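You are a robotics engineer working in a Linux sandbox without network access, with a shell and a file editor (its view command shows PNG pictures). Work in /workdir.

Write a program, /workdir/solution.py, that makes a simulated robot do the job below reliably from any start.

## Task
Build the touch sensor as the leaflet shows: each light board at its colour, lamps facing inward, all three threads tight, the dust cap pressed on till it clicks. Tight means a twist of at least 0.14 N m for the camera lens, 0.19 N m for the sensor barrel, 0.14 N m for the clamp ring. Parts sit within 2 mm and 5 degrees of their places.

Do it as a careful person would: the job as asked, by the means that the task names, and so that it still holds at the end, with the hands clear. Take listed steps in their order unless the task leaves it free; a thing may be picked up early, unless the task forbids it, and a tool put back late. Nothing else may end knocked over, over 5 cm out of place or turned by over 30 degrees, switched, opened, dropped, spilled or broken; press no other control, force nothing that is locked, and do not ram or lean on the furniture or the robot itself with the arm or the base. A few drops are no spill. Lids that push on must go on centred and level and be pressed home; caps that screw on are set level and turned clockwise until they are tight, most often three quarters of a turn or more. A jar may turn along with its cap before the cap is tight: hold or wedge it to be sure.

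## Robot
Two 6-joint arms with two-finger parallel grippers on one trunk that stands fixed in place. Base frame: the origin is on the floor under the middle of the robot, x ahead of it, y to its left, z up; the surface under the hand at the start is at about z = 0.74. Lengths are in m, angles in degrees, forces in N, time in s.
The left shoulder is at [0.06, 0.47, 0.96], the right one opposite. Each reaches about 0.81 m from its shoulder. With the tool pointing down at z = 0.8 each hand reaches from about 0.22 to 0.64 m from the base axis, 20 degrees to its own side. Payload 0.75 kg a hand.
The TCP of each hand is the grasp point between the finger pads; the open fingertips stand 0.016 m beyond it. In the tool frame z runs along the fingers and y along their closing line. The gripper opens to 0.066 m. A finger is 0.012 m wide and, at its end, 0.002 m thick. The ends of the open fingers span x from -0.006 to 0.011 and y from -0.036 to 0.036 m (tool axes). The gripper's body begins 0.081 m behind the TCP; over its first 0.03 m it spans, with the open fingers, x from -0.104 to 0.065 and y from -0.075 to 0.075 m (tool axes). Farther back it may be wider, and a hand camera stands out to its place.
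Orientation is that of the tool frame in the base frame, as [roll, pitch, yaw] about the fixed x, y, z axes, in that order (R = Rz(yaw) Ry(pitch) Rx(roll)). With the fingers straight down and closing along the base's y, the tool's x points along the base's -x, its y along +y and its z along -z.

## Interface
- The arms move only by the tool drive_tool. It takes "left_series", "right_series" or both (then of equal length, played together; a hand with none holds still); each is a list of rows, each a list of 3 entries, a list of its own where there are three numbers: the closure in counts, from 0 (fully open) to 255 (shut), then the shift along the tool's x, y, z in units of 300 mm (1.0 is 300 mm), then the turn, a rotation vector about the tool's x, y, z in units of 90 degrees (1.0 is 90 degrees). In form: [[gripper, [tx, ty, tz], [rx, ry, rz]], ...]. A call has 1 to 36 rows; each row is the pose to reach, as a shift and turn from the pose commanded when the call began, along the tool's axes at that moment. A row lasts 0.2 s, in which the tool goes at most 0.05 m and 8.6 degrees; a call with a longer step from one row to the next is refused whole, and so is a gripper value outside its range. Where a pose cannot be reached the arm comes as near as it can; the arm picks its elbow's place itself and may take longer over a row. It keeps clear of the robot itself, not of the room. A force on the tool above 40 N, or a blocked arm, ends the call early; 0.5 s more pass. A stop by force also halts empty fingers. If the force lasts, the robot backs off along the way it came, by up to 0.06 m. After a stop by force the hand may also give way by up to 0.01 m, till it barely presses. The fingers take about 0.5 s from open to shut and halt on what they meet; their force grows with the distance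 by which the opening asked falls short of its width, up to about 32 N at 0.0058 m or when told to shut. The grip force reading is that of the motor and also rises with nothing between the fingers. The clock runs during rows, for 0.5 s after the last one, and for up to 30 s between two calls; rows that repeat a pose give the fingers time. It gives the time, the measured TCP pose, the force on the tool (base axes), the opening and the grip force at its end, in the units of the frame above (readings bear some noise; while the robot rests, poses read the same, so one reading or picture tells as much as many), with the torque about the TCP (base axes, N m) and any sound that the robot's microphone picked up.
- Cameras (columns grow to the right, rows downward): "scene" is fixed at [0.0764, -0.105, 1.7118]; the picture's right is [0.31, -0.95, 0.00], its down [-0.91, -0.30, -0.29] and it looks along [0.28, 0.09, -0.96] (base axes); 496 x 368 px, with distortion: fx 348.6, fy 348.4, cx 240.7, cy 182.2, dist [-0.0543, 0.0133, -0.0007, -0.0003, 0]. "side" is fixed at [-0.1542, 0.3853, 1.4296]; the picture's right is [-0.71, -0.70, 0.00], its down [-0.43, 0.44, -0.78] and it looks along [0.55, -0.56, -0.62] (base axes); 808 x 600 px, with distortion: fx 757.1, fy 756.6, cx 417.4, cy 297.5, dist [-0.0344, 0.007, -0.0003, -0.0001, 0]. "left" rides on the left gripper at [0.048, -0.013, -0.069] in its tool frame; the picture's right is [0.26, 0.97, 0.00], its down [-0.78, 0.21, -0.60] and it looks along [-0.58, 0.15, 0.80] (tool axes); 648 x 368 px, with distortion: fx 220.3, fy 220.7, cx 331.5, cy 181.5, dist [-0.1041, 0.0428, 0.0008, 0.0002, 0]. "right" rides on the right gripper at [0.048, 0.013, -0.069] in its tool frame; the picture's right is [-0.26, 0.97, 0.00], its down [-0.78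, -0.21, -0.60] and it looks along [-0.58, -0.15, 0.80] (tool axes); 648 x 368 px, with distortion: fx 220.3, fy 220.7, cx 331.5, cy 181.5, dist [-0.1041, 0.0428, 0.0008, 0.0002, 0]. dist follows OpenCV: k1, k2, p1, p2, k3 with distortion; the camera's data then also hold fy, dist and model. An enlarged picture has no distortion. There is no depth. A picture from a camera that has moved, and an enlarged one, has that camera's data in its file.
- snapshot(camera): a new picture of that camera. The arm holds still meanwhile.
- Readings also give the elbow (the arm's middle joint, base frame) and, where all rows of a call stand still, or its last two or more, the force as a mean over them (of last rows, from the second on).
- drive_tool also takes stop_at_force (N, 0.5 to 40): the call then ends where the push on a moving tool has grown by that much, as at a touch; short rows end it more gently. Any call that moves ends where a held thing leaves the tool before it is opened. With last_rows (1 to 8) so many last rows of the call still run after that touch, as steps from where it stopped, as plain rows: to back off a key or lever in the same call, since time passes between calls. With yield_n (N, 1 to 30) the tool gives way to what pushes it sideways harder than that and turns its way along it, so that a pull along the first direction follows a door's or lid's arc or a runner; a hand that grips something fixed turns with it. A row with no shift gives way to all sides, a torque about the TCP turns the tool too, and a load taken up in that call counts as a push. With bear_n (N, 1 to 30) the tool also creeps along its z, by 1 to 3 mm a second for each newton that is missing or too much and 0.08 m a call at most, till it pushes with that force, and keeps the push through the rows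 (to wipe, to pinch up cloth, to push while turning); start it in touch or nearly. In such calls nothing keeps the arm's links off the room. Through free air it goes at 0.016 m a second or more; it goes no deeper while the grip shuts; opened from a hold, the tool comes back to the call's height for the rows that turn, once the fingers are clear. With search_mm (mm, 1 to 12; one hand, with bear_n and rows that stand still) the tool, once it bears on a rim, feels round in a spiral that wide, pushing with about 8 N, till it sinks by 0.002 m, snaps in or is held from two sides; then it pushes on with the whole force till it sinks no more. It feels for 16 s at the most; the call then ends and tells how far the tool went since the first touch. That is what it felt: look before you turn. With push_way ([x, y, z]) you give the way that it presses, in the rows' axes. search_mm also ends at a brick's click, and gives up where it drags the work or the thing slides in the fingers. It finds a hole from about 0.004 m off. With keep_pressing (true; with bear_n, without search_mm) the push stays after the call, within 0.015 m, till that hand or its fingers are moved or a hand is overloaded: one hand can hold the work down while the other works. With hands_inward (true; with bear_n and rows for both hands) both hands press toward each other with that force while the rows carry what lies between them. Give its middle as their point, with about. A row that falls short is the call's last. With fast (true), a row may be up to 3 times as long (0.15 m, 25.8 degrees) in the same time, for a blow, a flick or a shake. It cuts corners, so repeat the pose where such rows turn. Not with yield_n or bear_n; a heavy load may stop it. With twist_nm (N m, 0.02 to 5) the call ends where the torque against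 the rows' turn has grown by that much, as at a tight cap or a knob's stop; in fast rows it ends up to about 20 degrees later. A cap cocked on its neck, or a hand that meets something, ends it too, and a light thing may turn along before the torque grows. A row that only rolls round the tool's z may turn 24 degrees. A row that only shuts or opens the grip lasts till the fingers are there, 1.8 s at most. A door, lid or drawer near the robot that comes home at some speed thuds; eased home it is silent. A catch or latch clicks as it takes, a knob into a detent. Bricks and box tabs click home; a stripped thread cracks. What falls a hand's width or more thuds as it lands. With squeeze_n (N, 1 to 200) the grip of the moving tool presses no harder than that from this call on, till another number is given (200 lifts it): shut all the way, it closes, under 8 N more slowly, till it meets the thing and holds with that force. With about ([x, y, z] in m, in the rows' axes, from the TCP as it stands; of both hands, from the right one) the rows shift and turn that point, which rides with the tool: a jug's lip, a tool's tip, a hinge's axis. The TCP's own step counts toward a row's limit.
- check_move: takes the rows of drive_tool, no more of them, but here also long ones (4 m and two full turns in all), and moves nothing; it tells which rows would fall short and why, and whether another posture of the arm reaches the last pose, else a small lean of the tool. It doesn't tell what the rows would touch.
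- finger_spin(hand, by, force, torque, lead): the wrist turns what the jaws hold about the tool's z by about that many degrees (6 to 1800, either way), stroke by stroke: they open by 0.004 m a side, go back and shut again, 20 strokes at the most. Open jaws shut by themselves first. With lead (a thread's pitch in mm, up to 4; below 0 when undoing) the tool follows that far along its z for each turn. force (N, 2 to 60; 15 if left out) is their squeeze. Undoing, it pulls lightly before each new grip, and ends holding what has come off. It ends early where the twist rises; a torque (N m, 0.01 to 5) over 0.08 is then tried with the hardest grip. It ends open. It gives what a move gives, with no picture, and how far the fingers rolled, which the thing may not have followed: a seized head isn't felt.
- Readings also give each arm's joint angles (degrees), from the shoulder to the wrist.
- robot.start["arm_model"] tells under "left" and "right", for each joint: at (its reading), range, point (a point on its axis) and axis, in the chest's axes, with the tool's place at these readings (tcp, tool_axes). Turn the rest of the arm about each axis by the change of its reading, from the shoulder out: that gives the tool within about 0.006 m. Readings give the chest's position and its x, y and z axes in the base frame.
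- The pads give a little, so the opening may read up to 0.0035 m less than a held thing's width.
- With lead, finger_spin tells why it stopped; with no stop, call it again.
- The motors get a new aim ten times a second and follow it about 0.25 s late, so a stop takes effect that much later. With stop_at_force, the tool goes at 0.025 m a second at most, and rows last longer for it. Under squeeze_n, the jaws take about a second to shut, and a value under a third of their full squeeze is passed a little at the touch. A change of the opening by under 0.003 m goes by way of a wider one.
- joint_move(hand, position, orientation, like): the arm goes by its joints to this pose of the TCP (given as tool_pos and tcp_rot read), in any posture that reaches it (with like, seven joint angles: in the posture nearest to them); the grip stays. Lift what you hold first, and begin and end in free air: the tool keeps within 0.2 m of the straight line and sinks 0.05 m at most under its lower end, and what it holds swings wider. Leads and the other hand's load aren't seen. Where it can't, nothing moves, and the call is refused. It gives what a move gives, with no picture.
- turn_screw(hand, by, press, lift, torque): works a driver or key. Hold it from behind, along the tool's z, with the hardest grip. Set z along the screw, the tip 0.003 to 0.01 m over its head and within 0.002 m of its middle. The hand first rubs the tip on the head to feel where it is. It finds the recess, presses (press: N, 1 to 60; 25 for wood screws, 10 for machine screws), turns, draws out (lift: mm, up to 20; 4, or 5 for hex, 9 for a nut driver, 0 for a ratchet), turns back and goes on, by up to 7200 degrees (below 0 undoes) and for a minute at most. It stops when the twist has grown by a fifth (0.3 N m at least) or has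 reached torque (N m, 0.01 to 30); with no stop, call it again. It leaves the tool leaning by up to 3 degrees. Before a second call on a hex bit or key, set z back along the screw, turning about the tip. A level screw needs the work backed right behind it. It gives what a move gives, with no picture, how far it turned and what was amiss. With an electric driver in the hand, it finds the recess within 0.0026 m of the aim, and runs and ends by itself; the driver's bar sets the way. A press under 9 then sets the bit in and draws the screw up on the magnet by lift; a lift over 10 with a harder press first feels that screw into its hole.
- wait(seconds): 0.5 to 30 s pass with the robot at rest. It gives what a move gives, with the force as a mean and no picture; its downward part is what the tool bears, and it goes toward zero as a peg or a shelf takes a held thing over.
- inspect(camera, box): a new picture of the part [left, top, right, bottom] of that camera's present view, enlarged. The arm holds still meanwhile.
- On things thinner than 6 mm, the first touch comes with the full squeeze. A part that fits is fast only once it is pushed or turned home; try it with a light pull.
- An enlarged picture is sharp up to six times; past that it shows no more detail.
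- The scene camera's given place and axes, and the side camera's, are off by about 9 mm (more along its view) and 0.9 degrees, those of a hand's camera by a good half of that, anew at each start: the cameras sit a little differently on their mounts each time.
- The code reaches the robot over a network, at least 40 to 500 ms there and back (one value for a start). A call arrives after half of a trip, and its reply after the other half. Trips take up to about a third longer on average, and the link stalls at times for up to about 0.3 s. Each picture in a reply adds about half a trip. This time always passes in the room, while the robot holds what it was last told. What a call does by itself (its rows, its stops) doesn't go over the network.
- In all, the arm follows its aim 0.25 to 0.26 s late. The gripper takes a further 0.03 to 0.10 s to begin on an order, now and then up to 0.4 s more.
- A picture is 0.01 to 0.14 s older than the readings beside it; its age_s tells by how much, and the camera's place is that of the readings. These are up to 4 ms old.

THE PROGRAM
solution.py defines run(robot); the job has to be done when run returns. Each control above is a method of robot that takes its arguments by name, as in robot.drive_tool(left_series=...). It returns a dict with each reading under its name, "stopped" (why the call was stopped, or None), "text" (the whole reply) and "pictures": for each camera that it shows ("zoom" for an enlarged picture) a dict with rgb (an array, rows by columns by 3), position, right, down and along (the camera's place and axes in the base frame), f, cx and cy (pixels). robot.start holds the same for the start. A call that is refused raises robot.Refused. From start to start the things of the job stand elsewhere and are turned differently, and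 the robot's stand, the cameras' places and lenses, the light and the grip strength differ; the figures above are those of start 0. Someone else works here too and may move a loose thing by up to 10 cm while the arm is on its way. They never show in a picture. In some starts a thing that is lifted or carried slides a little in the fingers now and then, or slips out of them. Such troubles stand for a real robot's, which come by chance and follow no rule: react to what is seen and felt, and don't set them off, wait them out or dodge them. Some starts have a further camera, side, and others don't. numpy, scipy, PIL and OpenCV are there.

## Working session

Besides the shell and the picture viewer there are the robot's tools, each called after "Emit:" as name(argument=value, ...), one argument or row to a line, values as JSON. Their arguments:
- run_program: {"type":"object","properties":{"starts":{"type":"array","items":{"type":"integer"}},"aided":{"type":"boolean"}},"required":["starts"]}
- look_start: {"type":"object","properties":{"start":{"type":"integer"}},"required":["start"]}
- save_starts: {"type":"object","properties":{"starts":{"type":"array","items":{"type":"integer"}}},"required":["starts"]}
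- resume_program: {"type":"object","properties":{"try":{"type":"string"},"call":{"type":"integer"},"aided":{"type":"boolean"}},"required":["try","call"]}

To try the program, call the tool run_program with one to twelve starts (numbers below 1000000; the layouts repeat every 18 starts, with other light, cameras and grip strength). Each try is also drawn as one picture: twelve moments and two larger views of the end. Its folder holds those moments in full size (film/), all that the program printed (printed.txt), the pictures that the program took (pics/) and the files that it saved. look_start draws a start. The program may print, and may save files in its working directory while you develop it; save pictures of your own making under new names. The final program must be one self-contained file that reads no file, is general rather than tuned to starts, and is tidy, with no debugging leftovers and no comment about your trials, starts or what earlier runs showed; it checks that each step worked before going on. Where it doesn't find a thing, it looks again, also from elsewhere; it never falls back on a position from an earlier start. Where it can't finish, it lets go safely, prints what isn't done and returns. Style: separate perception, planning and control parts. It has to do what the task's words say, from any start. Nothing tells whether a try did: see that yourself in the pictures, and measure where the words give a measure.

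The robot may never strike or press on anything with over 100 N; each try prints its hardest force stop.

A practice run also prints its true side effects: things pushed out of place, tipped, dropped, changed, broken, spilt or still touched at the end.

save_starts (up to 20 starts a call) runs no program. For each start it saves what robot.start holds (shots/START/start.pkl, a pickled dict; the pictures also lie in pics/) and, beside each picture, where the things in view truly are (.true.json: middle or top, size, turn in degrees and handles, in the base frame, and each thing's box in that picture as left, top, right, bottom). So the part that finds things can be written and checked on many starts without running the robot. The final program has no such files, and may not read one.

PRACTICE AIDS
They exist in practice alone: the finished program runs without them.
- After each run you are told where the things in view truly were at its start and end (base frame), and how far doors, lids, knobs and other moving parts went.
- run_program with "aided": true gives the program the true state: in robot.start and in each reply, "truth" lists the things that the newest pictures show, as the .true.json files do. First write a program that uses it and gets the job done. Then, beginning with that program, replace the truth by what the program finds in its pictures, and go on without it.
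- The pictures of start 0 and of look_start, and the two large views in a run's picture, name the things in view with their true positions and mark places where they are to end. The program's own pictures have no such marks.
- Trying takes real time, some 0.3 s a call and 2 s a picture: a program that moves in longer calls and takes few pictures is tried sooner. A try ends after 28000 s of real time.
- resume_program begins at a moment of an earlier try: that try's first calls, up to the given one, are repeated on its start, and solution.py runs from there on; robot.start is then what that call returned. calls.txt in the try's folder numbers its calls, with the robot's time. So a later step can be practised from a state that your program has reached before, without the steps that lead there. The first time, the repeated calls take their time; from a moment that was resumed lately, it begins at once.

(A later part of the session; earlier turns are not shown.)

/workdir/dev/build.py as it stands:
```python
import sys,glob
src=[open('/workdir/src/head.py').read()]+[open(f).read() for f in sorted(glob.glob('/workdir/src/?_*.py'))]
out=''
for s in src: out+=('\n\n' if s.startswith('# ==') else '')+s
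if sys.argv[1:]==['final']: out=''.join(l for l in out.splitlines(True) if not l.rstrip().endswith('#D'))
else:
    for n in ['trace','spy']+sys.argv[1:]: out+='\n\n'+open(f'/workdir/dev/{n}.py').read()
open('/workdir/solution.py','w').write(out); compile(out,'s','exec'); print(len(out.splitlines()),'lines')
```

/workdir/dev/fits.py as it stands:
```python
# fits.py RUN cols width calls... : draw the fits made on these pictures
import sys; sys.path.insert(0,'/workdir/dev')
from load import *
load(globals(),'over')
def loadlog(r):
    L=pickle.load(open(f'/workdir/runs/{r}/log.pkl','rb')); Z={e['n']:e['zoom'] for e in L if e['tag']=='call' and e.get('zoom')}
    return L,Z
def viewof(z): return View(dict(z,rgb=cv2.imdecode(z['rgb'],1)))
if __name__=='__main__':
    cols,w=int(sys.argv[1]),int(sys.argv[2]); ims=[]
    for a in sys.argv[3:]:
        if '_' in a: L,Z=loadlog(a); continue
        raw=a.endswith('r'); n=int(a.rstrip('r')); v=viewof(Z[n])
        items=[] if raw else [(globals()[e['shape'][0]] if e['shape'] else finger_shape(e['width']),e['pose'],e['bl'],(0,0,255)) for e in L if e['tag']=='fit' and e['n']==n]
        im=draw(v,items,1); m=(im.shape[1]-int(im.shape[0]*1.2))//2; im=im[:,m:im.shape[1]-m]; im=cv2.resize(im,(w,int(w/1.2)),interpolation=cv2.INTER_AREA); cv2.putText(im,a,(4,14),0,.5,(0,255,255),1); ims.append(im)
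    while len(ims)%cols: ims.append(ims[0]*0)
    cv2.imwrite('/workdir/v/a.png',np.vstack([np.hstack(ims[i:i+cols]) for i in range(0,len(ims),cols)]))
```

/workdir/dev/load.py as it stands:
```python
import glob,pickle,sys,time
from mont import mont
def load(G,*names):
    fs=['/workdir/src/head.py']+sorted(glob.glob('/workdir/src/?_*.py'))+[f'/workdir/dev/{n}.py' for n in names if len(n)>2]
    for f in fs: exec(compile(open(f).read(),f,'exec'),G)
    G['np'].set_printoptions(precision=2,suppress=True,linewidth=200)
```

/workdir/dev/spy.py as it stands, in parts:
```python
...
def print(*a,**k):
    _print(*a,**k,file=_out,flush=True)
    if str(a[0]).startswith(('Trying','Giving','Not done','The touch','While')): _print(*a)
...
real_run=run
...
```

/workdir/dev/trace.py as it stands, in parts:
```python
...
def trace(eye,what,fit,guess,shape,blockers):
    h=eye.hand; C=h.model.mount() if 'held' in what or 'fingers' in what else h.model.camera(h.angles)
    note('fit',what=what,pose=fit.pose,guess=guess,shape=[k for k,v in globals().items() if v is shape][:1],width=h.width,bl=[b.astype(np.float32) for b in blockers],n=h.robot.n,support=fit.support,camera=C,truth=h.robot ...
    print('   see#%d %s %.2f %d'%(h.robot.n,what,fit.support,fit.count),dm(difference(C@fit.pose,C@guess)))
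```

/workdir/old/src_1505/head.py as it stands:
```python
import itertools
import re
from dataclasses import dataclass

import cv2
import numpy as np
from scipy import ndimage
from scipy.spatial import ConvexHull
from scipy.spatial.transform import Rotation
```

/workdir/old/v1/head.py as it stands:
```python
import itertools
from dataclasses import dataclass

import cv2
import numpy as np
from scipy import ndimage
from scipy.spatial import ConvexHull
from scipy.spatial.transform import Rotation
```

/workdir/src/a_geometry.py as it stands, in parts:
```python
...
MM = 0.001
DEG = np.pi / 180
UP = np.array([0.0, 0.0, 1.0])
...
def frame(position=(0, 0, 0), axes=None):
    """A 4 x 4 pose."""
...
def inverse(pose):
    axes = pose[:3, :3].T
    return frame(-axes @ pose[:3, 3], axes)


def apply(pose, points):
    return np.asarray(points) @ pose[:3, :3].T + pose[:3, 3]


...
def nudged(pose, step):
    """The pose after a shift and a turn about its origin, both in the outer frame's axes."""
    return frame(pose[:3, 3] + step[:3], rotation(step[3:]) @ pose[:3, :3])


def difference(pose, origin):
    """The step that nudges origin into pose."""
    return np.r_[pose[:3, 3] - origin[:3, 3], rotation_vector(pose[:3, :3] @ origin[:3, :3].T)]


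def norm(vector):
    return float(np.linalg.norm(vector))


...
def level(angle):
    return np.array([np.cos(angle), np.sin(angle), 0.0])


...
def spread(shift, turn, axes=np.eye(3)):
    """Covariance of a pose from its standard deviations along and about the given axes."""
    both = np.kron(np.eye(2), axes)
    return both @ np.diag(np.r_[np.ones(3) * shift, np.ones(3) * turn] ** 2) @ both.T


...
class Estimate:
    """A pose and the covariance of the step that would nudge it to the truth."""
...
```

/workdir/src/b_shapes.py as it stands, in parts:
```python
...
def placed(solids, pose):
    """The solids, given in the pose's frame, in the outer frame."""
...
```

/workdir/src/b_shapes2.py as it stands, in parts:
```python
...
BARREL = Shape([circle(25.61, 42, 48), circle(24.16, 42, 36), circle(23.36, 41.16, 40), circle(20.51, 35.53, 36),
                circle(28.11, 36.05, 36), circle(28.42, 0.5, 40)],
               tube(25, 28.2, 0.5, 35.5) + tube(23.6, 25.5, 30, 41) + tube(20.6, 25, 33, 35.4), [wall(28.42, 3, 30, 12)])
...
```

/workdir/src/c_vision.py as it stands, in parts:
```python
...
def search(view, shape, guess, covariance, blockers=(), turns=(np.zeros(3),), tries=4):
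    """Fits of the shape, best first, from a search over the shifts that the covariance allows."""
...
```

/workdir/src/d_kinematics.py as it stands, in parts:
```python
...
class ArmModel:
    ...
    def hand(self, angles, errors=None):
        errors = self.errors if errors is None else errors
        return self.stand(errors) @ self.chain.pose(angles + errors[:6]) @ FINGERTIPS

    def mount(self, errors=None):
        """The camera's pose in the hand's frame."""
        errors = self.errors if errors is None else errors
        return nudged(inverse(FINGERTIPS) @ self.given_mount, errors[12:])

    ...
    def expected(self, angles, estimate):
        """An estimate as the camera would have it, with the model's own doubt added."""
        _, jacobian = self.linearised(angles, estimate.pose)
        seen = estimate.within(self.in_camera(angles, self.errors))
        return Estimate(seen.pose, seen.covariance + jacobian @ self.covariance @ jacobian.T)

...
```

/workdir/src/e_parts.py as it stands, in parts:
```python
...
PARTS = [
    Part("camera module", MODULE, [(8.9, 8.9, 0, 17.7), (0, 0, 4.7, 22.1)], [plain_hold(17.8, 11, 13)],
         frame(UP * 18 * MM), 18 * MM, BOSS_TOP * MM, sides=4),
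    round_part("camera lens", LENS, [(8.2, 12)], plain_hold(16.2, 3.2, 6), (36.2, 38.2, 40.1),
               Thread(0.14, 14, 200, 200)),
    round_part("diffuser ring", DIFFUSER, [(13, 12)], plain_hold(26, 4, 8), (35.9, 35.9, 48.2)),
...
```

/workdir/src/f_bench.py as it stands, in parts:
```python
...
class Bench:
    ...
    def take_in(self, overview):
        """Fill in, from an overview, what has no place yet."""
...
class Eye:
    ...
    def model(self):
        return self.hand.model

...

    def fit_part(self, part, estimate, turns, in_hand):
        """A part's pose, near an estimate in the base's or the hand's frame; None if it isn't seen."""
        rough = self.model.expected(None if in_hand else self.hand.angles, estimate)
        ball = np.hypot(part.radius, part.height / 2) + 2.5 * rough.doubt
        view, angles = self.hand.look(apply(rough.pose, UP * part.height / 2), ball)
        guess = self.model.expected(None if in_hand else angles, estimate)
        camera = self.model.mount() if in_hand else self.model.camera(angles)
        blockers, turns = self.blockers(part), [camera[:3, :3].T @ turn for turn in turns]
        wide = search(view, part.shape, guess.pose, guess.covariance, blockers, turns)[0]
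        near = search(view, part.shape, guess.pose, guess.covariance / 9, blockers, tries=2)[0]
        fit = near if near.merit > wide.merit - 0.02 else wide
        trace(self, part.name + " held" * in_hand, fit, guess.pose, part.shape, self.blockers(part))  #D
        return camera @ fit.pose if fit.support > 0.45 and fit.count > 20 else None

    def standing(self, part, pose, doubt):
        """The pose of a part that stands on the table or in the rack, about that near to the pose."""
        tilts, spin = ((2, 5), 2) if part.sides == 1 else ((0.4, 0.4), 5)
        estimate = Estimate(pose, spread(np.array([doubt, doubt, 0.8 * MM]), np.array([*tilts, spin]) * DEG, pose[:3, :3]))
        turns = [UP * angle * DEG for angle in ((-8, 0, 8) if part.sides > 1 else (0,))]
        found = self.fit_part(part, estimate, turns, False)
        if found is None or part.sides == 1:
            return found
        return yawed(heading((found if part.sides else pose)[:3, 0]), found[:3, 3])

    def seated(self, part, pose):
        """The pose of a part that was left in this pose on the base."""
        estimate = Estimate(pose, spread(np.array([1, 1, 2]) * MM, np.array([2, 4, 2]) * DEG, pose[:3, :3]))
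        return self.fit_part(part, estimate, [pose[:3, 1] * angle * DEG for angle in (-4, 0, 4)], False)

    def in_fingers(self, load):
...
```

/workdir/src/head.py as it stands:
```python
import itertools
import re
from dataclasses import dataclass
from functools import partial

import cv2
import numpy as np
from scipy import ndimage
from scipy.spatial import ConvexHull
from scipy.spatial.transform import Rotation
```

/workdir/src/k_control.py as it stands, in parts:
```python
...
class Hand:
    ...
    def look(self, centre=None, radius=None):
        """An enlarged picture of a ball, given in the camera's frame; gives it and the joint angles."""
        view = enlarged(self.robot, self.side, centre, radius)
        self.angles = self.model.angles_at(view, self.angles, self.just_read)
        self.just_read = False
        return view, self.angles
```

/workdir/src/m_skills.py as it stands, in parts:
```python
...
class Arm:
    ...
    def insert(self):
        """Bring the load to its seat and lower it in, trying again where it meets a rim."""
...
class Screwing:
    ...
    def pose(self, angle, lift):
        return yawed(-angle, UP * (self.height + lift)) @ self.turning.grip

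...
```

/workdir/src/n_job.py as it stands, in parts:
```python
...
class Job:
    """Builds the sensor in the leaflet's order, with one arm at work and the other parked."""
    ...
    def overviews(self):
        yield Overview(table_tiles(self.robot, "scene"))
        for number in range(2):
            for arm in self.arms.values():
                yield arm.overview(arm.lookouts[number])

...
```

```bash
cd /workdir; cat > /tmp/w.py <<'EOF'
import sys; sys.path.insert(0,'/workdir/dev'); sys.argv=['x']
from fits import *
W=[p for p in PARTS if p.name=='clear window'][0]
def test(r,ns,shift=0):
    L,Z=loadlog(r); F={e['n']:e for e in L if e['tag']=='fit'}
    for n in ns:
        e=F[n]; v=viewof(Z[n]); G=e['guess']@frame(UP*shift*MM); bl=list(e['bl'])
        if shift: bl+=placed(BARREL.solids,e['guess'])
        R=G[:3,:3]; out=''
        for tilt,turns in (((2,4,2),[R[:,1]*a*DEG for a in(-4,0,4)]),((5,5,2),[np.zeros(3)]+[R@level(a)*8*DEG for a in np.arange(6)*60*DEG])):
            cov=spread(np.array([1,1,2])*MM,np.array(tilt)*DEG,R)
            fs=[]
            if len(turns)>3:
                for t in turns:
                    g=nudged(G,np.r_[R[:,2]*norm(t)*W.radius,t]); fs.append(search(v,W.shape,g,spread(np.array([.8,.8,1])*MM,np.array([3,3,2])*DEG,R),bl,tries=2)[0])
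            else: fs=[search(v,W.shape,G,cov,bl,turns)[0],search(v,W.shape,G,cov/9,bl,tries=2)[0]]
            f=max(fs,key=lambda f:f.merit); d=difference(inverse(G)@f.pose,np.eye(4))
            out+=' | %.2f %s %s'%(f.support,(d[:3]/MM).round(1),(d[3:5]/DEG).round(0))
        print(r,n,out)
import re
test('037_start6',[556,559,669,672]); test('033_start2',[528,531,534,635])
for r in ['033_start0','033_start1','033_start4','033_start6','033_start8','033_start14']:
    T=open(f'/workdir/runs/{r}/out.txt').read()
    test(r,[int(re.findall(r'see#(\d+) clear window 0.*\n  INSPECT',T)[-1])]); print('absent',end=' ')
    test(r,[int(re.findall(r'see#(\d+) sensor barrel 0.*\n  INSPECT',T)[-1])],35.5)
EOF
python3 /tmp/w.py
```

```text
037_start6 556  | 0.48 [-1.2  1.1 -1.5] [1. 5.] | 0.73 [ 0.5 -1.   3.1] [-6. -4.]
037_start6 559  | 0.59 [-0.8  2.4 -3.5] [ 0. -0.] | 0.73 [ 0.6 -0.9  3.6] [-6. -4.]
037_start6 669  | 0.55 [-1.5  2.5 -2.7] [ 1. -1.] | 0.49 [-1.5  1.6 -1.5] [-1.  4.]
037_start6 672  | 0.52 [ 0.3  1.9 -2.5] [0. 2.] | 0.48 [ 0.2  1.8 -2.4] [-0.  2.]
033_start2 528  | 0.51 [-1.4  1.9 -2.2] [ 1. -1.] | 0.76 [ 1.2 -1.8  4.1] [-10.  -6.]
033_start2 531  | 0.42 [-2.2 -0.5 -3.5] [-0. -3.] | 0.79 [ 1.3 -1.7  3.9] [-10.  -6.]
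033_start2 534  | 0.41 [-0.9  0.6 -1.7] [0. 5.] | 0.74 [ 0.6 -2.2  4.2] [-10.  -6.]
033_start2 635  | 0.78 [-0.3  0.9  0.7] [-0. -0.] | 0.78 [-0.4  0.9  0.7] [-0. -0.]
033_start0 840  | 0.80 [ 0.2 -0.2  1.1] [0. 0.] | 0.80 [ 0.2 -0.2  1.1] [0. 0.]
absent 033_start0 811  | 0.67 [-0.1 -3.7  0.4] [ 0. -0.] | 0.62 [-0.2 -3.1 -0.1] [-0. -1.]
033_start1 479  | 0.58 [ 0.2 -0.3  0.8] [-0. -0.] | 0.57 [ 0.2 -0.3  0.8] [-0. -0.]
absent 033_start1 440  | 0.56 [-2.1 -1.2  0.9] [1. 0.] | 0.48 [-2.1 -1.2  1.2] [0. 2.]
033_start4 847  | 0.71 [-0.3 -0.1  1. ] [ 0. -0.] | 0.71 [-0.4 -0.2  1. ] [ 0. -0.]
absent 033_start4 818  | 0.54 [-1.1  0.9 -3.9] [-3. -3.] | 0.52 [-1.1  1.2 -2.3] [2. 2.]
033_start6 507  | 0.77 [-0.6  0.4  0.8] [ 0. -0.] | 0.77 [-0.5  0.4  0.8] [ 0. -0.]
absent 033_start6 480  | 0.54 [ 1.8  0.5 -2.9] [1. 2.] | 0.58 [ 1.3 -0.2 -2.2] [ 3. -3.]
033_start8 568  | 0.71 [-0.4 -0.3  0.9] [-0. -0.] | 0.71 [-0.4 -0.3  0.9] [-0. -0.]
absent 033_start8 535  | 0.52 [ 0.6 -0.8 -3.3] [-0.  3.] | 0.49 [-1.  -1.3 -2.4] [-3.  0.]
033_start14 451  | 0.77 [0.  1.1 0.7] [-0. -0.] | 0.76 [0.  1.  0.7] [-0. -0.]
absent 033_start14 422  | 0.54 [ 0.2 -1.3 -2.8] [-1.  4.] | 0.53 [ 0.4 -0.8 -1.8] [2. 3.]
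```

```bash
cd /workdir; python3 - <<'EOF'
def sub(f,a,b):
    s=open(f'src/{f}.py').read(); assert s.count(a)==1,(f,a,s.count(a)); open(f'src/{f}.py','w').write(s.replace(a,b))
s=open('src/f_bench.py').read()
a=s.index('    def fit_part('); b=s.index('    def standing(')
s=s[:a]+'''    def fit_part(self, part, estimate, turns, in_hand, others=()):
        """A part's pose in the base's or the hand's frame, near the estimate or the others; None if it isn't seen."""
        rough = self.model.expected(None if in_hand else self.hand.angles, estimate)
        ball = np.hypot(part.radius, part.height / 2) + 2.5 * rough.doubt
        view, angles = self.hand.look(apply(rough.pose, UP * part.height / 2), ball)
        guess, *others = (self.model.expected(None if in_hand else angles, each) for each in (estimate, *others))
        camera = self.model.mount() if in_hand else self.model.camera(angles)
        blockers, turns = self.blockers(part), [camera[:3, :3].T @ turn for turn in turns]
        near = search(view, part.shape, guess.pose, guess.covariance / 9, blockers, tries=2)[0]
        fits = search(view, part.shape, guess.pose, guess.covariance, blockers, turns)
        fits += [search(view, part.shape, other.pose, other.covariance, blockers, tries=2)[0] for other in others]
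        best = max(fits, key=lambda fit: fit.merit)
        fit = near if near.merit > best.merit - 0.02 else best
        trace(self, part.name + " held" * in_hand, fit, guess.pose, part.shape, self.blockers(part))  #D
        return camera @ fit.pose if fit.support > 0.45 and fit.count > 20 else None

'''+s[b:]
open('src/f_bench.py','w').write(s)
sub('f_bench','''        """The pose of a part that was left in this pose on the base."""
''','''        """The pose of a part that was left in this pose on the base; a round one may lie cocked on a rim."""
''')
sub('f_bench','''        return self.fit_part(part, estimate, [pose[:3, 1] * angle * DEG for angle in (-4, 0, 4)], False)
''','''        cocked = [Estimate(nudged(pose, np.r_[UP * part.radius, level(azimuth)] * 8 * DEG), spread(0.8 * MM, 3 * DEG))
                  for azimuth in np.arange(0, 360, 60) * DEG if not part.sides]
        return self.fit_part(part, estimate, [pose[:3, 1] * angle * DEG for angle in (-4, 0, 4)], False, cocked)
''')
EOF
cat > dev/x_all.py <<'EOF'
def verdict(robot):
    T=robot.truth; m=np.array(T['camera module']['centre'][:2]); bad=[]
    for p in PARTS:
        t=T[p.name]; dz=(t['foot_top_z'][0]-.74-p.seat[2,3])/MM; d=norm(np.array(t['centre'][:2])-m-p.seat[:2,3])/MM
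        if abs(dz)>1.1 or d>1.6 or t['tilt']>2: bad.append('%s dz%.0f d%.1f tilt%d'%(p.name,dz,d,t['tilt']))
    _print('VERDICT',bad or 'all seated')
def go(robot):
    jobs=[]; init=Job.__init__
    def spy_init(s,r): init(s,r); jobs.append(s)
    Job.__init__=spy_init; real_run(robot); job=jobs[0]
    if not job.steps:
        job.bench.places={}; print('PHANTOMS')
        for o in job.overviews():
            job.bench.places={}; job.bench.take_in(o)
    verdict(robot)
EOF
python3 dev/build.py x_all
```

```text
2232 lines
```

Emit:
run_program(
  starts=[23,25,28,29,30,31,33,34,35,21,20,26],
  aided=true,
)

```text
start 23: the program ran to its end; ended at 1395 s after 765 calls; force stops 0; side effects: none; picture: runs/041_start23/film.png
truly, at the start (base frame, m): camera module middle [0.55, -0.078, 0.751], turned -170.0 degrees; diffuser ring middle [0.354, 0.313, 0.746], turned -58.0 degrees; red light board middle [0.342, 0.102, 0.76], turned -90.0 degrees; green light board middle [0.342, 0.198, 0.76], turned -90.0 degrees; blue light board middle [0.342, 0.15, 0.76], turned -90.0 degrees; clear window middle [0.306, 0.013, 0.746], turned -130.0 degrees; gel dome middle [0.312, -0.22, 0.749], turned 73.0 degrees; camera lens middle [0.505, 0.119, 0.746], turned -81.0 degrees; sensor barrel middle [0.42, 0.087, 0.761], turned -151.0 degrees; clamp ring middle [0.315, -0.097, 0.749], turned 52.0 degrees; dust cap middle [0.454, -0.116, 0.749], turned 7.0 degrees; tennis ball middle [0.523, 0.255, 0.777], turned -90.0 degrees; white cloth tray middle [0.508, -0.425, 0.757], turned -90.0 degrees
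truly, at the end (base frame, m): camera module middle [0.448, 0.0, 0.769], turned -91.0 degrees; diffuser ring middle [0.448, 0.0, 0.782], turned -177.0 degrees; red light board middle [0.465, 0.0, 0.773], turned -90.0 degrees; green light board middle [0.44, 0.015, 0.773], turned 29.0 degrees; blue light board middle [0.44, -0.015, 0.772], turned 150.0 degrees; clear window middle [0.447, 0.0, 0.798], turned -99.0 degrees; gel dome middle [0.448, 0.0, 0.814], turned -129.0 degrees; camera lens middle [0.448, 0.0, 0.782], turned -108.0 degrees; sensor barrel middle [0.448, 0.0, 0.777], turned 128.0 degrees; clamp ring middle [0.448, 0.0, 0.801], turned -159.0 degrees; dust cap middle [0.448, 0.0, 0.819], turned 104.0 degrees; green lead middle [0.346, 0.543, 0.743]; white plug middle [0.444, 0.645, 0.746], turned -90.0 degrees; orange lead middle [0.346, 0.4, 0.743]; orange plug middle [0.444, 0.442, 0.746], turned -90.0 degrees; white cloth tray middle [0.508, -0.425, 0.757], turned -90.0 degrees
Trying again: the diffuser ring is not seen in the fingers.
The touch sensor is built.
VERDICT all seated
real 2013 s, cpu 97 s, sim 1395 s, 765 calls

start 25: the program ran to its end; ended at 1511 s after 768 calls; force stops 0; side effects: none; picture: runs/041_start25/film.png
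truly, at the start (base frame, m): camera module middle [0.289, -0.011, 0.751], turned -9.0 degrees; diffuser ring middle [0.392, 0.147, 0.746], turned -115.0 degrees; red light board middle [0.342, 0.102, 0.76], turned -90.0 degrees; green light board middle [0.342, 0.198, 0.76], turned -90.0 degrees; blue light board middle [0.342, 0.15, 0.76], turned -90.0 degrees; clear window middle [0.509, 0.093, 0.746], turned 137.0 degrees; gel dome middle [0.377, -0.028, 0.749], turned 64.0 degrees; camera lens middle [0.3, -0.075, 0.746], turned -100.0 degrees; sensor barrel middle [0.285, -0.186, 0.761], turned 75.0 degrees; clamp ring middle [0.445, -0.159, 0.749], turned 75.0 degrees; dust cap middle [0.531, -0.051, 0.749], turned 79.0 degrees; tennis ball middle [0.523, 0.255, 0.777], turned -90.0 degrees; orange plug middle [0.444, 0.358, 0.746], turned -90.0 degrees; sensor leaflet middle [0.696, 0.092, 0.873], turned -82.0 degrees; orange lead middle [0.346, 0.4, 0.743]; white cloth tray middle [0.508, -0.425, 0.757], turned -90.0 degrees
truly, at the end (base frame, m): camera module middle [0.448, 0.0, 0.769], turned -90.0 degrees; diffuser ring middle [0.449, 0.001, 0.782], turned 86.0 degrees; red light board middle [0.465, 0.0, 0.772], turned -90.0 degrees; green light board middle [0.44, 0.014, 0.772], turned 30.0 degrees; blue light board middle [0.44, -0.015, 0.773], turned 151.0 degrees; clear window middle [0.448, 0.0, 0.798], turned 110.0 degrees; gel dome middle [0.448, 0.0, 0.814], turned 42.0 degrees; camera lens middle [0.448, 0.0, 0.782], turned -73.0 degrees; sensor barrel middle [0.448, 0.0, 0.777], turned -138.0 degrees; clamp ring middle [0.448, 0.0, 0.801], turned -154.0 degrees; dust cap middle [0.448, 0.0, 0.819], turned 81.0 degrees; green lead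 middle [0.346, 0.543, 0.743]; green plug middle [0.445, 0.585, 0.747], turned -90.0 degrees; white plug middle [0.444, 0.645, 0.746], turned -90.0 degrees; green plug middle [0.445, 0.501, 0.747], turned -90.0 degrees; orange lead middle [0.346, 0.4, 0.743]
The touch sensor is built.
VERDICT all seated
real 2141 s, cpu 92 s, sim 1510 s, 768 calls

start 28: the program ran to its end; ended at 2105 s after 1157 calls; force stops 0; side effects: none; picture: runs/041_start28/film.png
truly, at the start (base frame, m): camera module middle [0.569, 0.167, 0.751], turned -42.0 degrees; diffuser ring middle [0.558, 0.214, 0.746], turned 165.0 degrees; red light board middle [0.442, 0.152, 0.76], turned -90.0 degrees; green light board middle [0.442, 0.248, 0.76], turned -90.0 degrees; blue light board middle [0.442, 0.2, 0.76], turned -90.0 degrees; clear window middle [0.389, 0.218, 0.746], turned 24.0 degrees; gel dome middle [0.5, -0.119, 0.749], turned 177.0 degrees; camera lens middle [0.653, 0.165, 0.746], turned -101.0 degrees; sensor barrel middle [0.453, 0.338, 0.761], turned -147.0 degrees; clamp ring middle [0.449, 0.03, 0.749], turned -171.0 degrees; dust cap middle [0.649, -0.126, 0.749], turned -92.0 degrees; orange lead middle [0.446, 0.45, 0.743]; tennis ball middle [0.623, 0.305, 0.777], turned -90.0 degrees; orange plug middle [0.544, 0.408, 0.746], turned -90.0 degrees
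truly, at the end (base frame, m): camera module middle [0.548, 0.05, 0.769], turned 0.0 degrees; diffuser ring middle [0.548, 0.052, 0.782], turned 87.0 degrees; red light board middle [0.565, 0.05, 0.772], turned -91.0 degrees; green light board middle [0.54, 0.065, 0.773], turned 29.0 degrees; blue light board middle [0.54, 0.036, 0.772], turned 151.0 degrees; clear window middle [0.548, 0.05, 0.798], turned 164.0 degrees; gel dome middle [0.548, 0.051, 0.814], turned -125.0 degrees; camera lens middle [0.548, 0.05, 0.782], turned -93.0 degrees; sensor barrel middle [0.548, 0.05, 0.777], turned 51.0 degrees; clamp ring middle [0.548, 0.05, 0.801], turned 161.0 degrees; dust cap middle [0.549, 0.05, 0.82], turned -18.0 degrees; green lead middle [0.446, 0.593, 0.743]; orange lead middle [0.446, 0.45, 0.743]; green plug middle [0.545, 0.635, 0.747], turned -90.0 degrees; green plug middle [0.545, 0.551, 0.747], turned -90.0 degrees; white plug middle [0.543, 0.695, 0.746], turned -90.0 degrees
Trying again: the blue light board is not on its seat.
Trying again: the red light board has swung too far in the fingers.
Trying again: the red light board is not on its seat.
Trying again: the fingers have lost the clamp ring.
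Trying again: the fingers have lost the clamp ring.
Trying again: the fingers have lost the clamp ring.
Trying again: the fingers have lost the clamp ring.
Trying again: the dust cap has not clicked home.
Trying again: the dust cap has not clicked home.
Trying again: the dust cap has not clicked home.
Trying again: the dust cap has not clicked home.
Trying again: the dust cap has not clicked home.
Trying again: the dust cap has not clicked home.
Trying again: the dust cap has not clicked home.
Giving up: the dust cap has not clicked home.
Not done: press the dust cap on
VERDICT ['diffuser ring dz0 d2.0 tilt0', 'dust cap dz2 d1.0 tilt0']
real 3142 s, cpu 103 s, sim 2105 s, 1157 calls

start 29: the program ran to its end; ended at 1273 s after 668 calls; force stops 0; side effects: none; picture: runs/041_start29/film.png
truly, at the start (base frame, m): camera module middle [0.38, 0.271, 0.751], turned -83.0 degrees; diffuser ring middle [0.377, 0.157, 0.746], turned 157.0 degrees; red light board middle [0.342, 0.152, 0.76], turned -90.0 degrees; green light board middle [0.342, 0.248, 0.76], turned -90.0 degrees; blue light board middle [0.342, 0.2, 0.76], turned -90.0 degrees; clear window middle [0.278, -0.124, 0.746], turned 85.0 degrees; gel dome middle [0.368, -0.135, 0.749], turned 93.0 degrees; camera lens middle [0.564, 0.031, 0.746], turned -127.0 degrees; sensor barrel middle [0.418, 0.337, 0.761], turned 59.0 degrees; clamp ring middle [0.421, -0.055, 0.749], turned 165.0 degrees; dust cap middle [0.469, -0.167, 0.749], turned 20.0 degrees; tennis ball middle [0.523, 0.305, 0.777], turned -90.0 degrees; orange plug middle [0.444, 0.408, 0.746], turned -90.0 degrees; orange lead middle [0.346, 0.45, 0.743]; orange plug middle [0.444, 0.492, 0.746], turned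 -90.0 degrees; green plug middle [0.445, 0.551, 0.747], turned -90.0 degrees
truly, at the end (base frame, m): camera module middle [0.448, 0.05, 0.769], turned 0.0 degrees; diffuser ring middle [0.448, 0.049, 0.782], turned -52.0 degrees; red light board middle [0.465, 0.05, 0.773], turned -90.0 degrees; green light board middle [0.44, 0.065, 0.772], turned 30.0 degrees; blue light board middle [0.44, 0.036, 0.772], turned 150.0 degrees; clear window middle [0.449, 0.05, 0.798], turned 143.0 degrees; gel dome middle [0.448, 0.05, 0.814], turned -9.0 degrees; camera lens middle [0.448, 0.05, 0.782], turned 174.0 degrees; sensor barrel middle [0.448, 0.05, 0.777], turned -101.0 degrees; clamp ring middle [0.448, 0.05, 0.801], turned 135.0 degrees; dust cap middle [0.448, 0.05, 0.819], turned -41.0 degrees; green lead middle [0.346, 0.593, 0.743]; green plug middle [0.445, 0.635, 0.747], turned -90.0 degrees; green plug middle [0.445, 0.551, 0.747], turned -90.0 degrees; orange lead middle [0.346, 0.45, 0.743]; white plug middle [0.443, 0.695, 0.746], turned -90.0 degrees
Trying again: the red light board is not on its seat.
The touch sensor is built.
VERDICT all seated
real 1824 s, cpu 98 s, sim 1273 s, 668 calls

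start 30: the program ran to its end; ended at 1511 s after 798 calls; force stops 0; side effects: none; picture: runs/041_start30/film.png
truly, at the start (base frame, m): camera module middle [0.34, -0.23, 0.751], turned -179.0 degrees; diffuser ring middle [0.326, 0.006, 0.746], turned 76.0 degrees; red light board middle [0.342, 0.102, 0.76], turned -90.0 degrees; green light board middle [0.342, 0.198, 0.76], turned -90.0 degrees; blue light board middle [0.342, 0.15, 0.76], turned -90.0 degrees; clear window middle [0.397, -0.186, 0.746], turned -31.0 degrees; gel dome middle [0.289, -0.168, 0.749], turned 80.0 degrees; camera lens middle [0.541, -0.126, 0.746], turned -13.0 degrees; sensor barrel middle [0.482, 0.146, 0.761], turned 87.0 degrees; clamp ring middle [0.389, -0.079, 0.749], turned 92.0 degrees; dust cap middle [0.482, -0.226, 0.749], turned 153.0 degrees; tennis ball middle [0.523, 0.255, 0.777], turned -90.0 degrees; sensor leaflet middle [0.684, -0.013, 0.873], turned -87.0 degrees
truly, at the end (base frame, m): camera module middle [0.448, 0.0, 0.769], turned 0.0 degrees; diffuser ring middle [0.447, 0.0, 0.782], turned -144.0 degrees; red light board middle [0.465, 0.0, 0.772], turned -91.0 degrees; green light board middle [0.44, 0.015, 0.772], turned 30.0 degrees; blue light board middle [0.44, -0.015, 0.773], turned 150.0 degrees; clear window middle [0.448, 0.0, 0.798], turned 127.0 degrees; gel dome middle [0.448, 0.0, 0.814], turned -137.0 degrees; camera lens middle [0.448, 0.0, 0.782], turned 48.0 degrees; sensor barrel middle [0.448, 0.0, 0.777], turned -4.0 degrees; clamp ring middle [0.448, 0.0, 0.801], turned 149.0 degrees; dust cap middle [0.448, 0.0, 0.819], turned -57.0 degrees; green lead middle [0.346, 0.543, 0.743]; green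 plug middle [0.445, 0.585, 0.747], turned -90.0 degrees; white plug middle [0.444, 0.645, 0.746], turned -90.0 degrees; green plug middle [0.445, 0.501, 0.747], turned -90.0 degrees; orange lead middle [0.346, 0.4, 0.743]
Trying again: the diffuser ring is not where it was.
The touch sensor is built.
VERDICT all seated
real 2168 s, cpu 99 s, sim 1511 s, 798 calls

start 31: the program ran to its end; ended at 1669 s after 761 calls; force stops 0; side effects: none; picture: runs/041_start31/film.png
truly, at the start (base frame, m): camera module middle [0.418, 0.291, 0.751], turned 172.0 degrees; diffuser ring middle [0.314, -0.003, 0.746], turned -42.0 degrees; red light board middle [0.342, 0.102, 0.76], turned -90.0 degrees; green light board middle [0.342, 0.198, 0.76], turned -90.0 degrees; blue light board middle [0.342, 0.15, 0.76], turned -90.0 degrees; clear window middle [0.519, -0.026, 0.746], turned -24.0 degrees; gel dome middle [0.454, -0.112, 0.749], turned 53.0 degrees; camera lens middle [0.348, -0.183, 0.746], turned 113.0 degrees; sensor barrel middle [0.412, 0.181, 0.761], turned 38.0 degrees; clamp ring middle [0.369, -0.117, 0.749], turned 113.0 degrees; dust cap middle [0.404, -0.198, 0.749], turned 5.0 degrees; tennis ball middle [0.523, 0.255, 0.777], turned -90.0 degrees; orange plug middle [0.444, 0.358, 0.746], turned -90.0 degrees; orange lead middle [0.346, 0.4, 0.743]; sensor leaflet middle [0.699, 0.043, 0.873], turned -96.0 degrees; orange plug middle [0.444, 0.442, 0.746], turned -90.0 degrees
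truly, at the end (base frame, m): camera module middle [0.448, 0.0, 0.769], turned 0.0 degrees; diffuser ring middle [0.448, -0.001, 0.782], turned 36.0 degrees; red light board middle [0.465, 0.0, 0.773], turned -90.0 degrees; green light board middle [0.44, 0.015, 0.772], turned 30.0 degrees; blue light board middle [0.439, -0.014, 0.772], turned 150.0 degrees; clear window middle [0.448, 0.0, 0.798], turned -84.0 degrees; gel dome middle [0.448, 0.0, 0.814], turned 149.0 degrees; camera lens middle [0.448, 0.0, 0.782], turned 0.0 degrees; sensor barrel middle [0.448, 0.0, 0.777], turned -118.0 degrees; clamp ring middle [0.448, 0.0, 0.801], turned -22.0 degrees; dust cap middle [0.448, 0.0, 0.819], turned 171.0 degrees; green lead middle [0.346, 0.543, 0.743]; green plug middle [0.445, 0.585, 0.747], turned -90.0 degrees; white plug middle [0.443, 0.645, 0.746], turned -90.0 degrees; green plug middle [0.445, 0.501, 0.747], turned -90.0 degrees; orange lead middle [0.346, 0.4, 0.743]
The touch sensor is built.
VERDICT all seated
real 2338 s, cpu 97 s, sim 1669 s, 761 calls

start 33: the program ran to its end; ended at 1335 s after 727 calls; force stops 0; side effects: none; picture: runs/041_start33/film.png
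truly, at the start (base frame, m): camera module middle [0.345, -0.119, 0.751], turned 123.0 degrees; diffuser ring middle [0.29, 0.017, 0.746], turned -93.0 degrees; red light board middle [0.342, 0.102, 0.76], turned -90.0 degrees; green light board middle [0.342, 0.198, 0.76], turned -90.0 degrees; blue light board middle [0.342, 0.15, 0.76], turned -90.0 degrees; clear window middle [0.362, -0.001, 0.746], turned 11.0 degrees; gel dome middle [0.373, -0.193, 0.749], turned 127.0 degrees; camera lens middle [0.331, -0.063, 0.746], turned -42.0 degrees; sensor barrel middle [0.342, 0.294, 0.761], turned -47.0 degrees; clamp ring middle [0.393, 0.097, 0.749], turned 174.0 degrees; dust cap middle [0.412, -0.096, 0.749], turned -173.0 degrees; tennis ball middle [0.523, 0.255, 0.777], turned -90.0 degrees; orange plug middle [0.444, 0.358, 0.746], turned -90.0 degrees; orange lead middle [0.346, 0.4, 0.743]; orange plug middle [0.444, 0.442, 0.746], turned -90.0 degrees; green plug middle [0.445, 0.501, 0.747], turned -90.0 degrees
truly, at the end (base frame, m): camera module middle [0.448, 0.0, 0.769], turned -90.0 degrees; diffuser ring middle [0.449, 0.0, 0.782], turned 167.0 degrees; red light board middle [0.465, 0.0, 0.772], turned -89.0 degrees; green light board middle [0.44, 0.015, 0.772], turned 30.0 degrees; blue light board middle [0.44, -0.014, 0.772], turned 150.0 degrees; clear window middle [0.448, -0.001, 0.798], turned 40.0 degrees; gel dome middle [0.449, 0.0, 0.814], turned -77.0 degrees; camera lens middle [0.448, 0.0, 0.782], turned -151.0 degrees; sensor barrel middle [0.448, 0.0, 0.777], turned 87.0 degrees; clamp ring middle [0.448, 0.0, 0.801], turned -75.0 degrees; dust cap middle [0.448, 0.0, 0.819], turned 88.0 degrees; green lead middle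 [0.346, 0.543, 0.743]; green plug middle [0.445, 0.585, 0.747], turned -90.0 degrees; white plug middle [0.444, 0.645, 0.746], turned -90.0 degrees; green plug middle [0.445, 0.501, 0.747], turned -90.0 degrees; orange lead middle [0.346, 0.4, 0.743]
Trying again: the fingers have lost the camera lens.
The touch sensor is built.
VERDICT all seated
real 1932 s, cpu 92 s, sim 1335 s, 727 calls

start 34: the program ran to its end; ended at 2075 s after 976 calls; force stops 0; side effects: none; picture: runs/041_start34/film.png
truly, at the start (base frame, m): camera module middle [0.541, -0.106, 0.751], turned -142.0 degrees; diffuser ring middle [0.358, 0.043, 0.746], turned -58.0 degrees; red light board middle [0.342, 0.102, 0.76], turned -90.0 degrees; green light board middle [0.342, 0.198, 0.76], turned -90.0 degrees; blue light board middle [0.342, 0.15, 0.76], turned -90.0 degrees; clear window middle [0.53, -0.208, 0.746], turned -29.0 degrees; gel dome middle [0.392, 0.176, 0.749], turned 144.0 degrees; camera lens middle [0.413, -0.063, 0.746], turned 147.0 degrees; sensor barrel middle [0.461, 0.081, 0.761], turned 11.0 degrees; clamp ring middle [0.327, -0.128, 0.749], turned 46.0 degrees; dust cap middle [0.434, -0.115, 0.749], turned -176.0 degrees; tennis ball middle [0.523, 0.255, 0.777], turned -90.0 degrees; orange plug middle [0.444, 0.358, 0.746], turned -90.0 degrees; orange lead middle [0.346, 0.4, 0.743]; orange plug middle [0.444, 0.442, 0.746], turned -90.0 degrees; sensor leaflet middle [0.699, 0.025, 0.873], turned -94.0 degrees
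truly, at the end (base frame, m): camera module middle [0.448, 0.0, 0.769], turned -90.0 degrees; diffuser ring middle [0.448, 0.001, 0.782], turned 43.0 degrees; red light board middle [0.465, 0.0, 0.773], turned -90.0 degrees; green light board middle [0.44, 0.015, 0.772], turned 30.0 degrees; blue light board middle [0.44, -0.015, 0.772], turned 150.0 degrees; clear window middle [0.448, 0.0, 0.798], turned -86.0 degrees; gel dome middle [0.448, 0.0, 0.814], turned -82.0 degrees; camera lens middle [0.448, 0.0, 0.782], turned 123.0 degrees; sensor barrel middle [0.448, 0.0, 0.777], turned 44.0 degrees; clamp ring middle [0.448, 0.0, 0.801], turned -106.0 degrees; dust cap middle [0.448, 0.0, 0.82], turned 103.0 degrees; green lead middle [0.346, 0.543, 0.743]; green plug middle [0.445, 0.585, 0.747], turned -90.0 degrees; white plug middle [0.444, 0.645, 0.746], turned -90.0 degrees; green plug middle [0.445, 0.501, 0.747], turned -90.0 degrees; orange lead middle [0.346, 0.4, 0.743]
Trying again: the blue light board is not on its seat.
Trying again: the dust cap has not clicked home.
Trying again: the dust cap has not clicked home.
Trying again: the dust cap has not clicked home.
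Trying again: the dust cap has not clicked home.
Trying again: the dust cap has not clicked home.
Trying again: the dust cap has not clicked home.
Trying again: the dust cap has not clicked home.
Giving up: the dust cap has not clicked home.
Not done: press the dust cap on
VERDICT ['dust cap dz2 d0.0 tilt0']
real 2972 s, cpu 104 s, sim 2075 s, 976 calls

start 35: the program ran to its end; ended at 1631 s after 969 calls; force stops 0; side effects: none; picture: runs/041_start35/film.png
truly, at the start (base frame, m): camera module middle [0.42, -0.082, 0.751], turned 21.0 degrees; diffuser ring middle [0.442, 0.227, 0.746], turned 12.0 degrees; red light board middle [0.342, 0.102, 0.76], turned -90.0 degrees; green light board middle [0.342, 0.198, 0.76], turned -90.0 degrees; blue light board middle [0.342, 0.15, 0.76], turned -90.0 degrees; clear window middle [0.306, 0.019, 0.746], turned -156.0 degrees; gel dome middle [0.318, -0.139, 0.749], turned -44.0 degrees; camera lens middle [0.515, -0.112, 0.746], turned -93.0 degrees; sensor barrel middle [0.519, 0.101, 0.761], turned -41.0 degrees; clamp ring middle [0.409, -0.208, 0.749], turned -150.0 degrees; dust cap middle [0.531, -0.161, 0.749], turned 179.0 degrees; tennis ball middle [0.523, 0.255, 0.777], turned -90.0 degrees; orange plug middle [0.444, 0.358, 0.746], turned -90.0 degrees; orange lead middle [0.346, 0.4, 0.743]; orange plug middle [0.444, 0.442, 0.746], turned -90.0 degrees; white cloth tray middle [0.508, -0.425, 0.757], turned -90.0 degrees
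truly, at the end (base frame, m): camera module middle [0.448, 0.0, 0.769], turned 0.0 degrees; diffuser ring middle [0.447, 0.0, 0.782], turned -158.0 degrees; red light board middle [0.465, 0.0, 0.772], turned -90.0 degrees; green light board middle [0.44, 0.014, 0.773], turned 29.0 degrees; blue light board middle [0.44, -0.014, 0.772], turned 150.0 degrees; clear window middle [0.447, 0.0, 0.798], turned 112.0 degrees; gel dome middle [0.448, 0.0, 0.814], turned 165.0 degrees; camera lens middle [0.448, 0.0, 0.782], turned -55.0 degrees; sensor barrel middle [0.448, 0.0, 0.777], turned -52.0 degrees; clamp ring middle [0.448, 0.0, 0.801], turned 80.0 degrees; dust cap middle [0.448, 0.0, 0.821], turned 174.0 degrees; green lead middle [0.346, 0.543, 0.743]; green plug middle [0.445, 0.585, 0.747], turned -90.0 degrees; white plug middle [0.444, 0.645, 0.746], turned -90.0 degrees; green plug middle [0.445, 0.501, 0.747], turned -90.0 degrees; orange plug middle [0.444, 0.442, 0.746], turned -90.0 degrees
Trying again: the camera lens is not where it was.
Trying again: the red light board is not on its seat.
Trying again: the green light board is not on its seat.
Trying again: the dust cap has not clicked home.
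Trying again: the dust cap has not clicked home.
Trying again: the dust cap has not clicked home.
Trying again: the dust cap has not clicked home.
Trying again: the dust cap has not clicked home.
Trying again: the dust cap has not clicked home.
Trying again: the dust cap has not clicked home.
Giving up: the dust cap has not clicked home.
Not done: press the dust cap on
VERDICT ['dust cap dz2 d0.0 tilt0']
real 2419 s, cpu 111 s, sim 1631 s, 969 calls

start 21: the program ran to its end; ended at 1558 s after 801 calls; force stops 0; side effects: none; picture: runs/041_start21/film.png
truly, at the start (base frame, m): camera module middle [0.312, 0.018, 0.751], turned -84.0 degrees; diffuser ring middle [0.509, -0.05, 0.746], turned -82.0 degrees; red light board middle [0.342, 0.102, 0.76], turned -90.0 degrees; green light board middle [0.342, 0.198, 0.76], turned -90.0 degrees; blue light board middle [0.342, 0.15, 0.76], turned -90.0 degrees; clear window middle [0.437, -0.136, 0.746], turned -98.0 degrees; gel dome middle [0.522, -0.202, 0.749], turned -61.0 degrees; camera lens middle [0.283, -0.085, 0.746], turned 77.0 degrees; sensor barrel middle [0.456, 0.158, 0.761], turned 99.0 degrees; clamp ring middle [0.304, -0.229, 0.749], turned 3.0 degrees; dust cap middle [0.445, -0.211, 0.749], turned -176.0 degrees; tennis ball middle [0.523, 0.255, 0.777], turned -90.0 degrees; orange plug middle [0.444, 0.358, 0.746], turned -90.0 degrees; orange lead middle [0.346, 0.4, 0.743]; orange plug middle [0.444, 0.442, 0.746], turned -90.0 degrees; sensor leaflet middle [0.709, 0.031, 0.873], turned -90.0 degrees
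truly, at the end (base frame, m): camera module middle [0.448, 0.0, 0.769], turned -180.0 degrees; diffuser ring middle [0.449, 0.001, 0.782], turned -60.0 degrees; red light board middle [0.465, 0.0, 0.772], turned -90.0 degrees; green light board middle [0.439, 0.015, 0.773], turned 30.0 degrees; blue light board middle [0.439, -0.015, 0.772], turned 150.0 degrees; clear window middle [0.448, 0.0, 0.798], turned 23.0 degrees; gel dome middle [0.448, 0.0, 0.814], turned 40.0 degrees; camera lens middle [0.448, 0.0, 0.782], turned 118.0 degrees; sensor barrel middle [0.448, 0.0, 0.777], turned -148.0 degrees; clamp ring middle [0.448, 0.0, 0.801], turned 154.0 degrees; dust cap middle [0.448, 0.0, 0.819], turned -7.0 degrees; green lead middle [0.346, 0.543, 0.743]; green plug middle [0.445, 0.585, 0.747], turned -90.0 degrees; white plug middle [0.444, 0.645, 0.746], turned -90.0 degrees; green plug middle [0.445, 0.501, 0.747], turned -90.0 degrees; orange lead middle [0.346, 0.4, 0.743]
Trying again: the blue light board is not on its seat.
The touch sensor is built.
VERDICT all seated
real 2302 s, cpu 96 s, sim 1558 s, 801 calls

start 20: the program ran to its end; ended at 1415 s after 763 calls; force stops 0; side effects: none; picture: runs/041_start20/film.png
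truly, at the start (base frame, m): camera module middle [0.535, 0.13, 0.751], turned 159.0 degrees; diffuser ring middle [0.509, 0.004, 0.746], turned -34.0 degrees; red light board middle [0.342, 0.102, 0.76], turned -90.0 degrees; green light board middle [0.342, 0.198, 0.76], turned -90.0 degrees; blue light board middle [0.342, 0.15, 0.76], turned -90.0 degrees; clear window middle [0.469, 0.089, 0.746], turned 138.0 degrees; gel dome middle [0.35, -0.166, 0.749], turned -79.0 degrees; camera lens middle [0.357, -0.246, 0.746], turned 56.0 degrees; sensor barrel middle [0.415, 0.283, 0.761], turned 161.0 degrees; clamp ring middle [0.343, -0.08, 0.749], turned 136.0 degrees; dust cap middle [0.441, -0.187, 0.749], turned 31.0 degrees; tennis ball middle [0.523, 0.255, 0.777], turned -90.0 degrees; orange plug middle [0.444, 0.358, 0.746], turned -90.0 degrees; orange lead middle [0.346, 0.4, 0.743]; orange plug middle [0.444, 0.442, 0.746], turned -90.0 degrees; green plug middle [0.445, 0.501, 0.747], turned -90.0 degrees
truly, at the end (base frame, m): camera module middle [0.448, 0.0, 0.769], turned 90.0 degrees; diffuser ring middle [0.448, 0.0, 0.782], turned -28.0 degrees; red light board middle [0.465, 0.0, 0.772], turned -90.0 degrees; green light board middle [0.44, 0.015, 0.773], turned 30.0 degrees; blue light board middle [0.44, -0.015, 0.772], turned 150.0 degrees; clear window middle [0.447, 0.0, 0.798], turned -103.0 degrees; gel dome middle [0.448, 0.0, 0.814], turned 74.0 degrees; camera lens middle [0.448, 0.0, 0.782], turned -138.0 degrees; sensor barrel middle [0.448, 0.0, 0.777], turned 5.0 degrees; clamp ring middle [0.448, 0.0, 0.801], turned -94.0 degrees; dust cap middle [0.448, 0.0, 0.819], turned 175.0 degrees; green lead middle [0.346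, 0.543, 0.743]; green plug middle [0.445, 0.585, 0.747], turned -90.0 degrees; white plug middle [0.444, 0.645, 0.746], turned -90.0 degrees; green plug middle [0.445, 0.501, 0.747], turned -90.0 degrees; orange lead middle [0.346, 0.4, 0.743]
Trying again: the clear window is not where it was.
The touch sensor is built.
VERDICT all seated
real 2018 s, cpu 96 s, sim 1415 s, 763 calls

start 26: the program ran to its end; ended at 1524 s after 736 calls; force stops 0; side effects: none; picture: runs/041_start26/film.png
truly, at the start (base frame, m): camera module middle [0.35, -0.057, 0.751], turned 165.0 degrees; diffuser ring middle [0.586, -0.026, 0.746], turned 165.0 degrees; red light board middle [0.392, 0.102, 0.76], turned -90.0 degrees; green light board middle [0.392, 0.198, 0.76], turned -90.0 degrees; blue light board middle [0.392, 0.15, 0.76], turned -90.0 degrees; clear window middle [0.383, 0.044, 0.746], turned -87.0 degrees; gel dome middle [0.369, -0.238, 0.749], turned 180.0 degrees; camera lens middle [0.474, -0.229, 0.746], turned -177.0 degrees; sensor barrel middle [0.406, -0.152, 0.761], turned -76.0 degrees; clamp ring middle [0.55, 0.099, 0.749], turned -60.0 degrees; dust cap middle [0.521, -0.161, 0.749], turned 170.0 degrees; tennis ball middle [0.573, 0.255, 0.777], turned -90.0 degrees; orange plug middle [0.494, 0.358, 0.746], turned -90.0 degrees; orange lead middle [0.396, 0.4, 0.743]; orange plug middle [0.494, 0.442, 0.746], turned -90.0 degrees
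truly, at the end (base frame, m): camera module middle [0.498, 0.0, 0.769], turned 90.0 degrees; diffuser ring middle [0.499, 0.0, 0.782], turned 114.0 degrees; red light board middle [0.515, 0.0, 0.772], turned -90.0 degrees; green light board middle [0.49, 0.014, 0.772], turned 30.0 degrees; blue light board middle [0.475, -0.037, 0.75], turned -165.0 degrees; clear window middle [0.383, 0.044, 0.746], turned -87.0 degrees; gel dome middle [0.369, -0.238, 0.749], turned 180.0 degrees; camera lens middle [0.498, 0.0, 0.782], turned -22.0 degrees; sensor barrel middle [0.486, -0.113, 0.761], turned -74.0 degrees; clamp ring middle [0.55, 0.099, 0.749], turned -60.0 degrees; dust cap middle [0.521, -0.161, 0.749], turned 170.0 degrees; green lead middle [0.396, 0.543, 0.743]; orange lead middle [0.396, 0.4, 0.743]; green plug middle [0.495, 0.585, 0.747], turned -90.0 degrees; white plug middle [0.494, 0.645, 0.746], turned -90.0 degrees; green plug middle [0.495, 0.501, 0.747], turned -90.0 degrees
Trying again: the blue light board has swung too far in the fingers.
Trying again: the fingers did not close on the blue light board.
Trying again: the blue light board is not where it was.
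Trying again: the fingers did not close on the blue light board.
Trying again: the blue light board is not seen in the fingers.
Trying again: the fingers did not close on the blue light board.
Trying again: the fingers did not close on the blue light board.
Trying again: the fingers did not close on the blue light board.
Trying again: the blue light board is not where it was.
Trying again: the fingers did not close on the blue light board.
Trying again: the fingers did not close on the blue light board.
Trying again: the fingers did not close on the blue light board.
Trying again: the blue light board is not where it was.
Trying again: the blue light board is not where it was.
Giving up: the fingers did not close on the blue light board.
Not done: check the light boards; place the sensor barrel; tighten the sensor barrel; place the clear window; place the gel dome; place the clamp ring; tighten the clamp ring; place the dust cap; press the dust cap on
VERDICT ['blue light board dz-10 d26.1 tilt90', 'sensor barrel dz-16 d113.6 tilt0', 'clear window dz-52 d123.1 tilt0', 'gel dome dz-64 d270.7 tilt0', 'clamp ring dz-52 d111.8 tilt0', 'dust cap dz-70 d162.6 tilt0']
real 2081 s, cpu 112 s, sim 1524 s, 736 calls
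```

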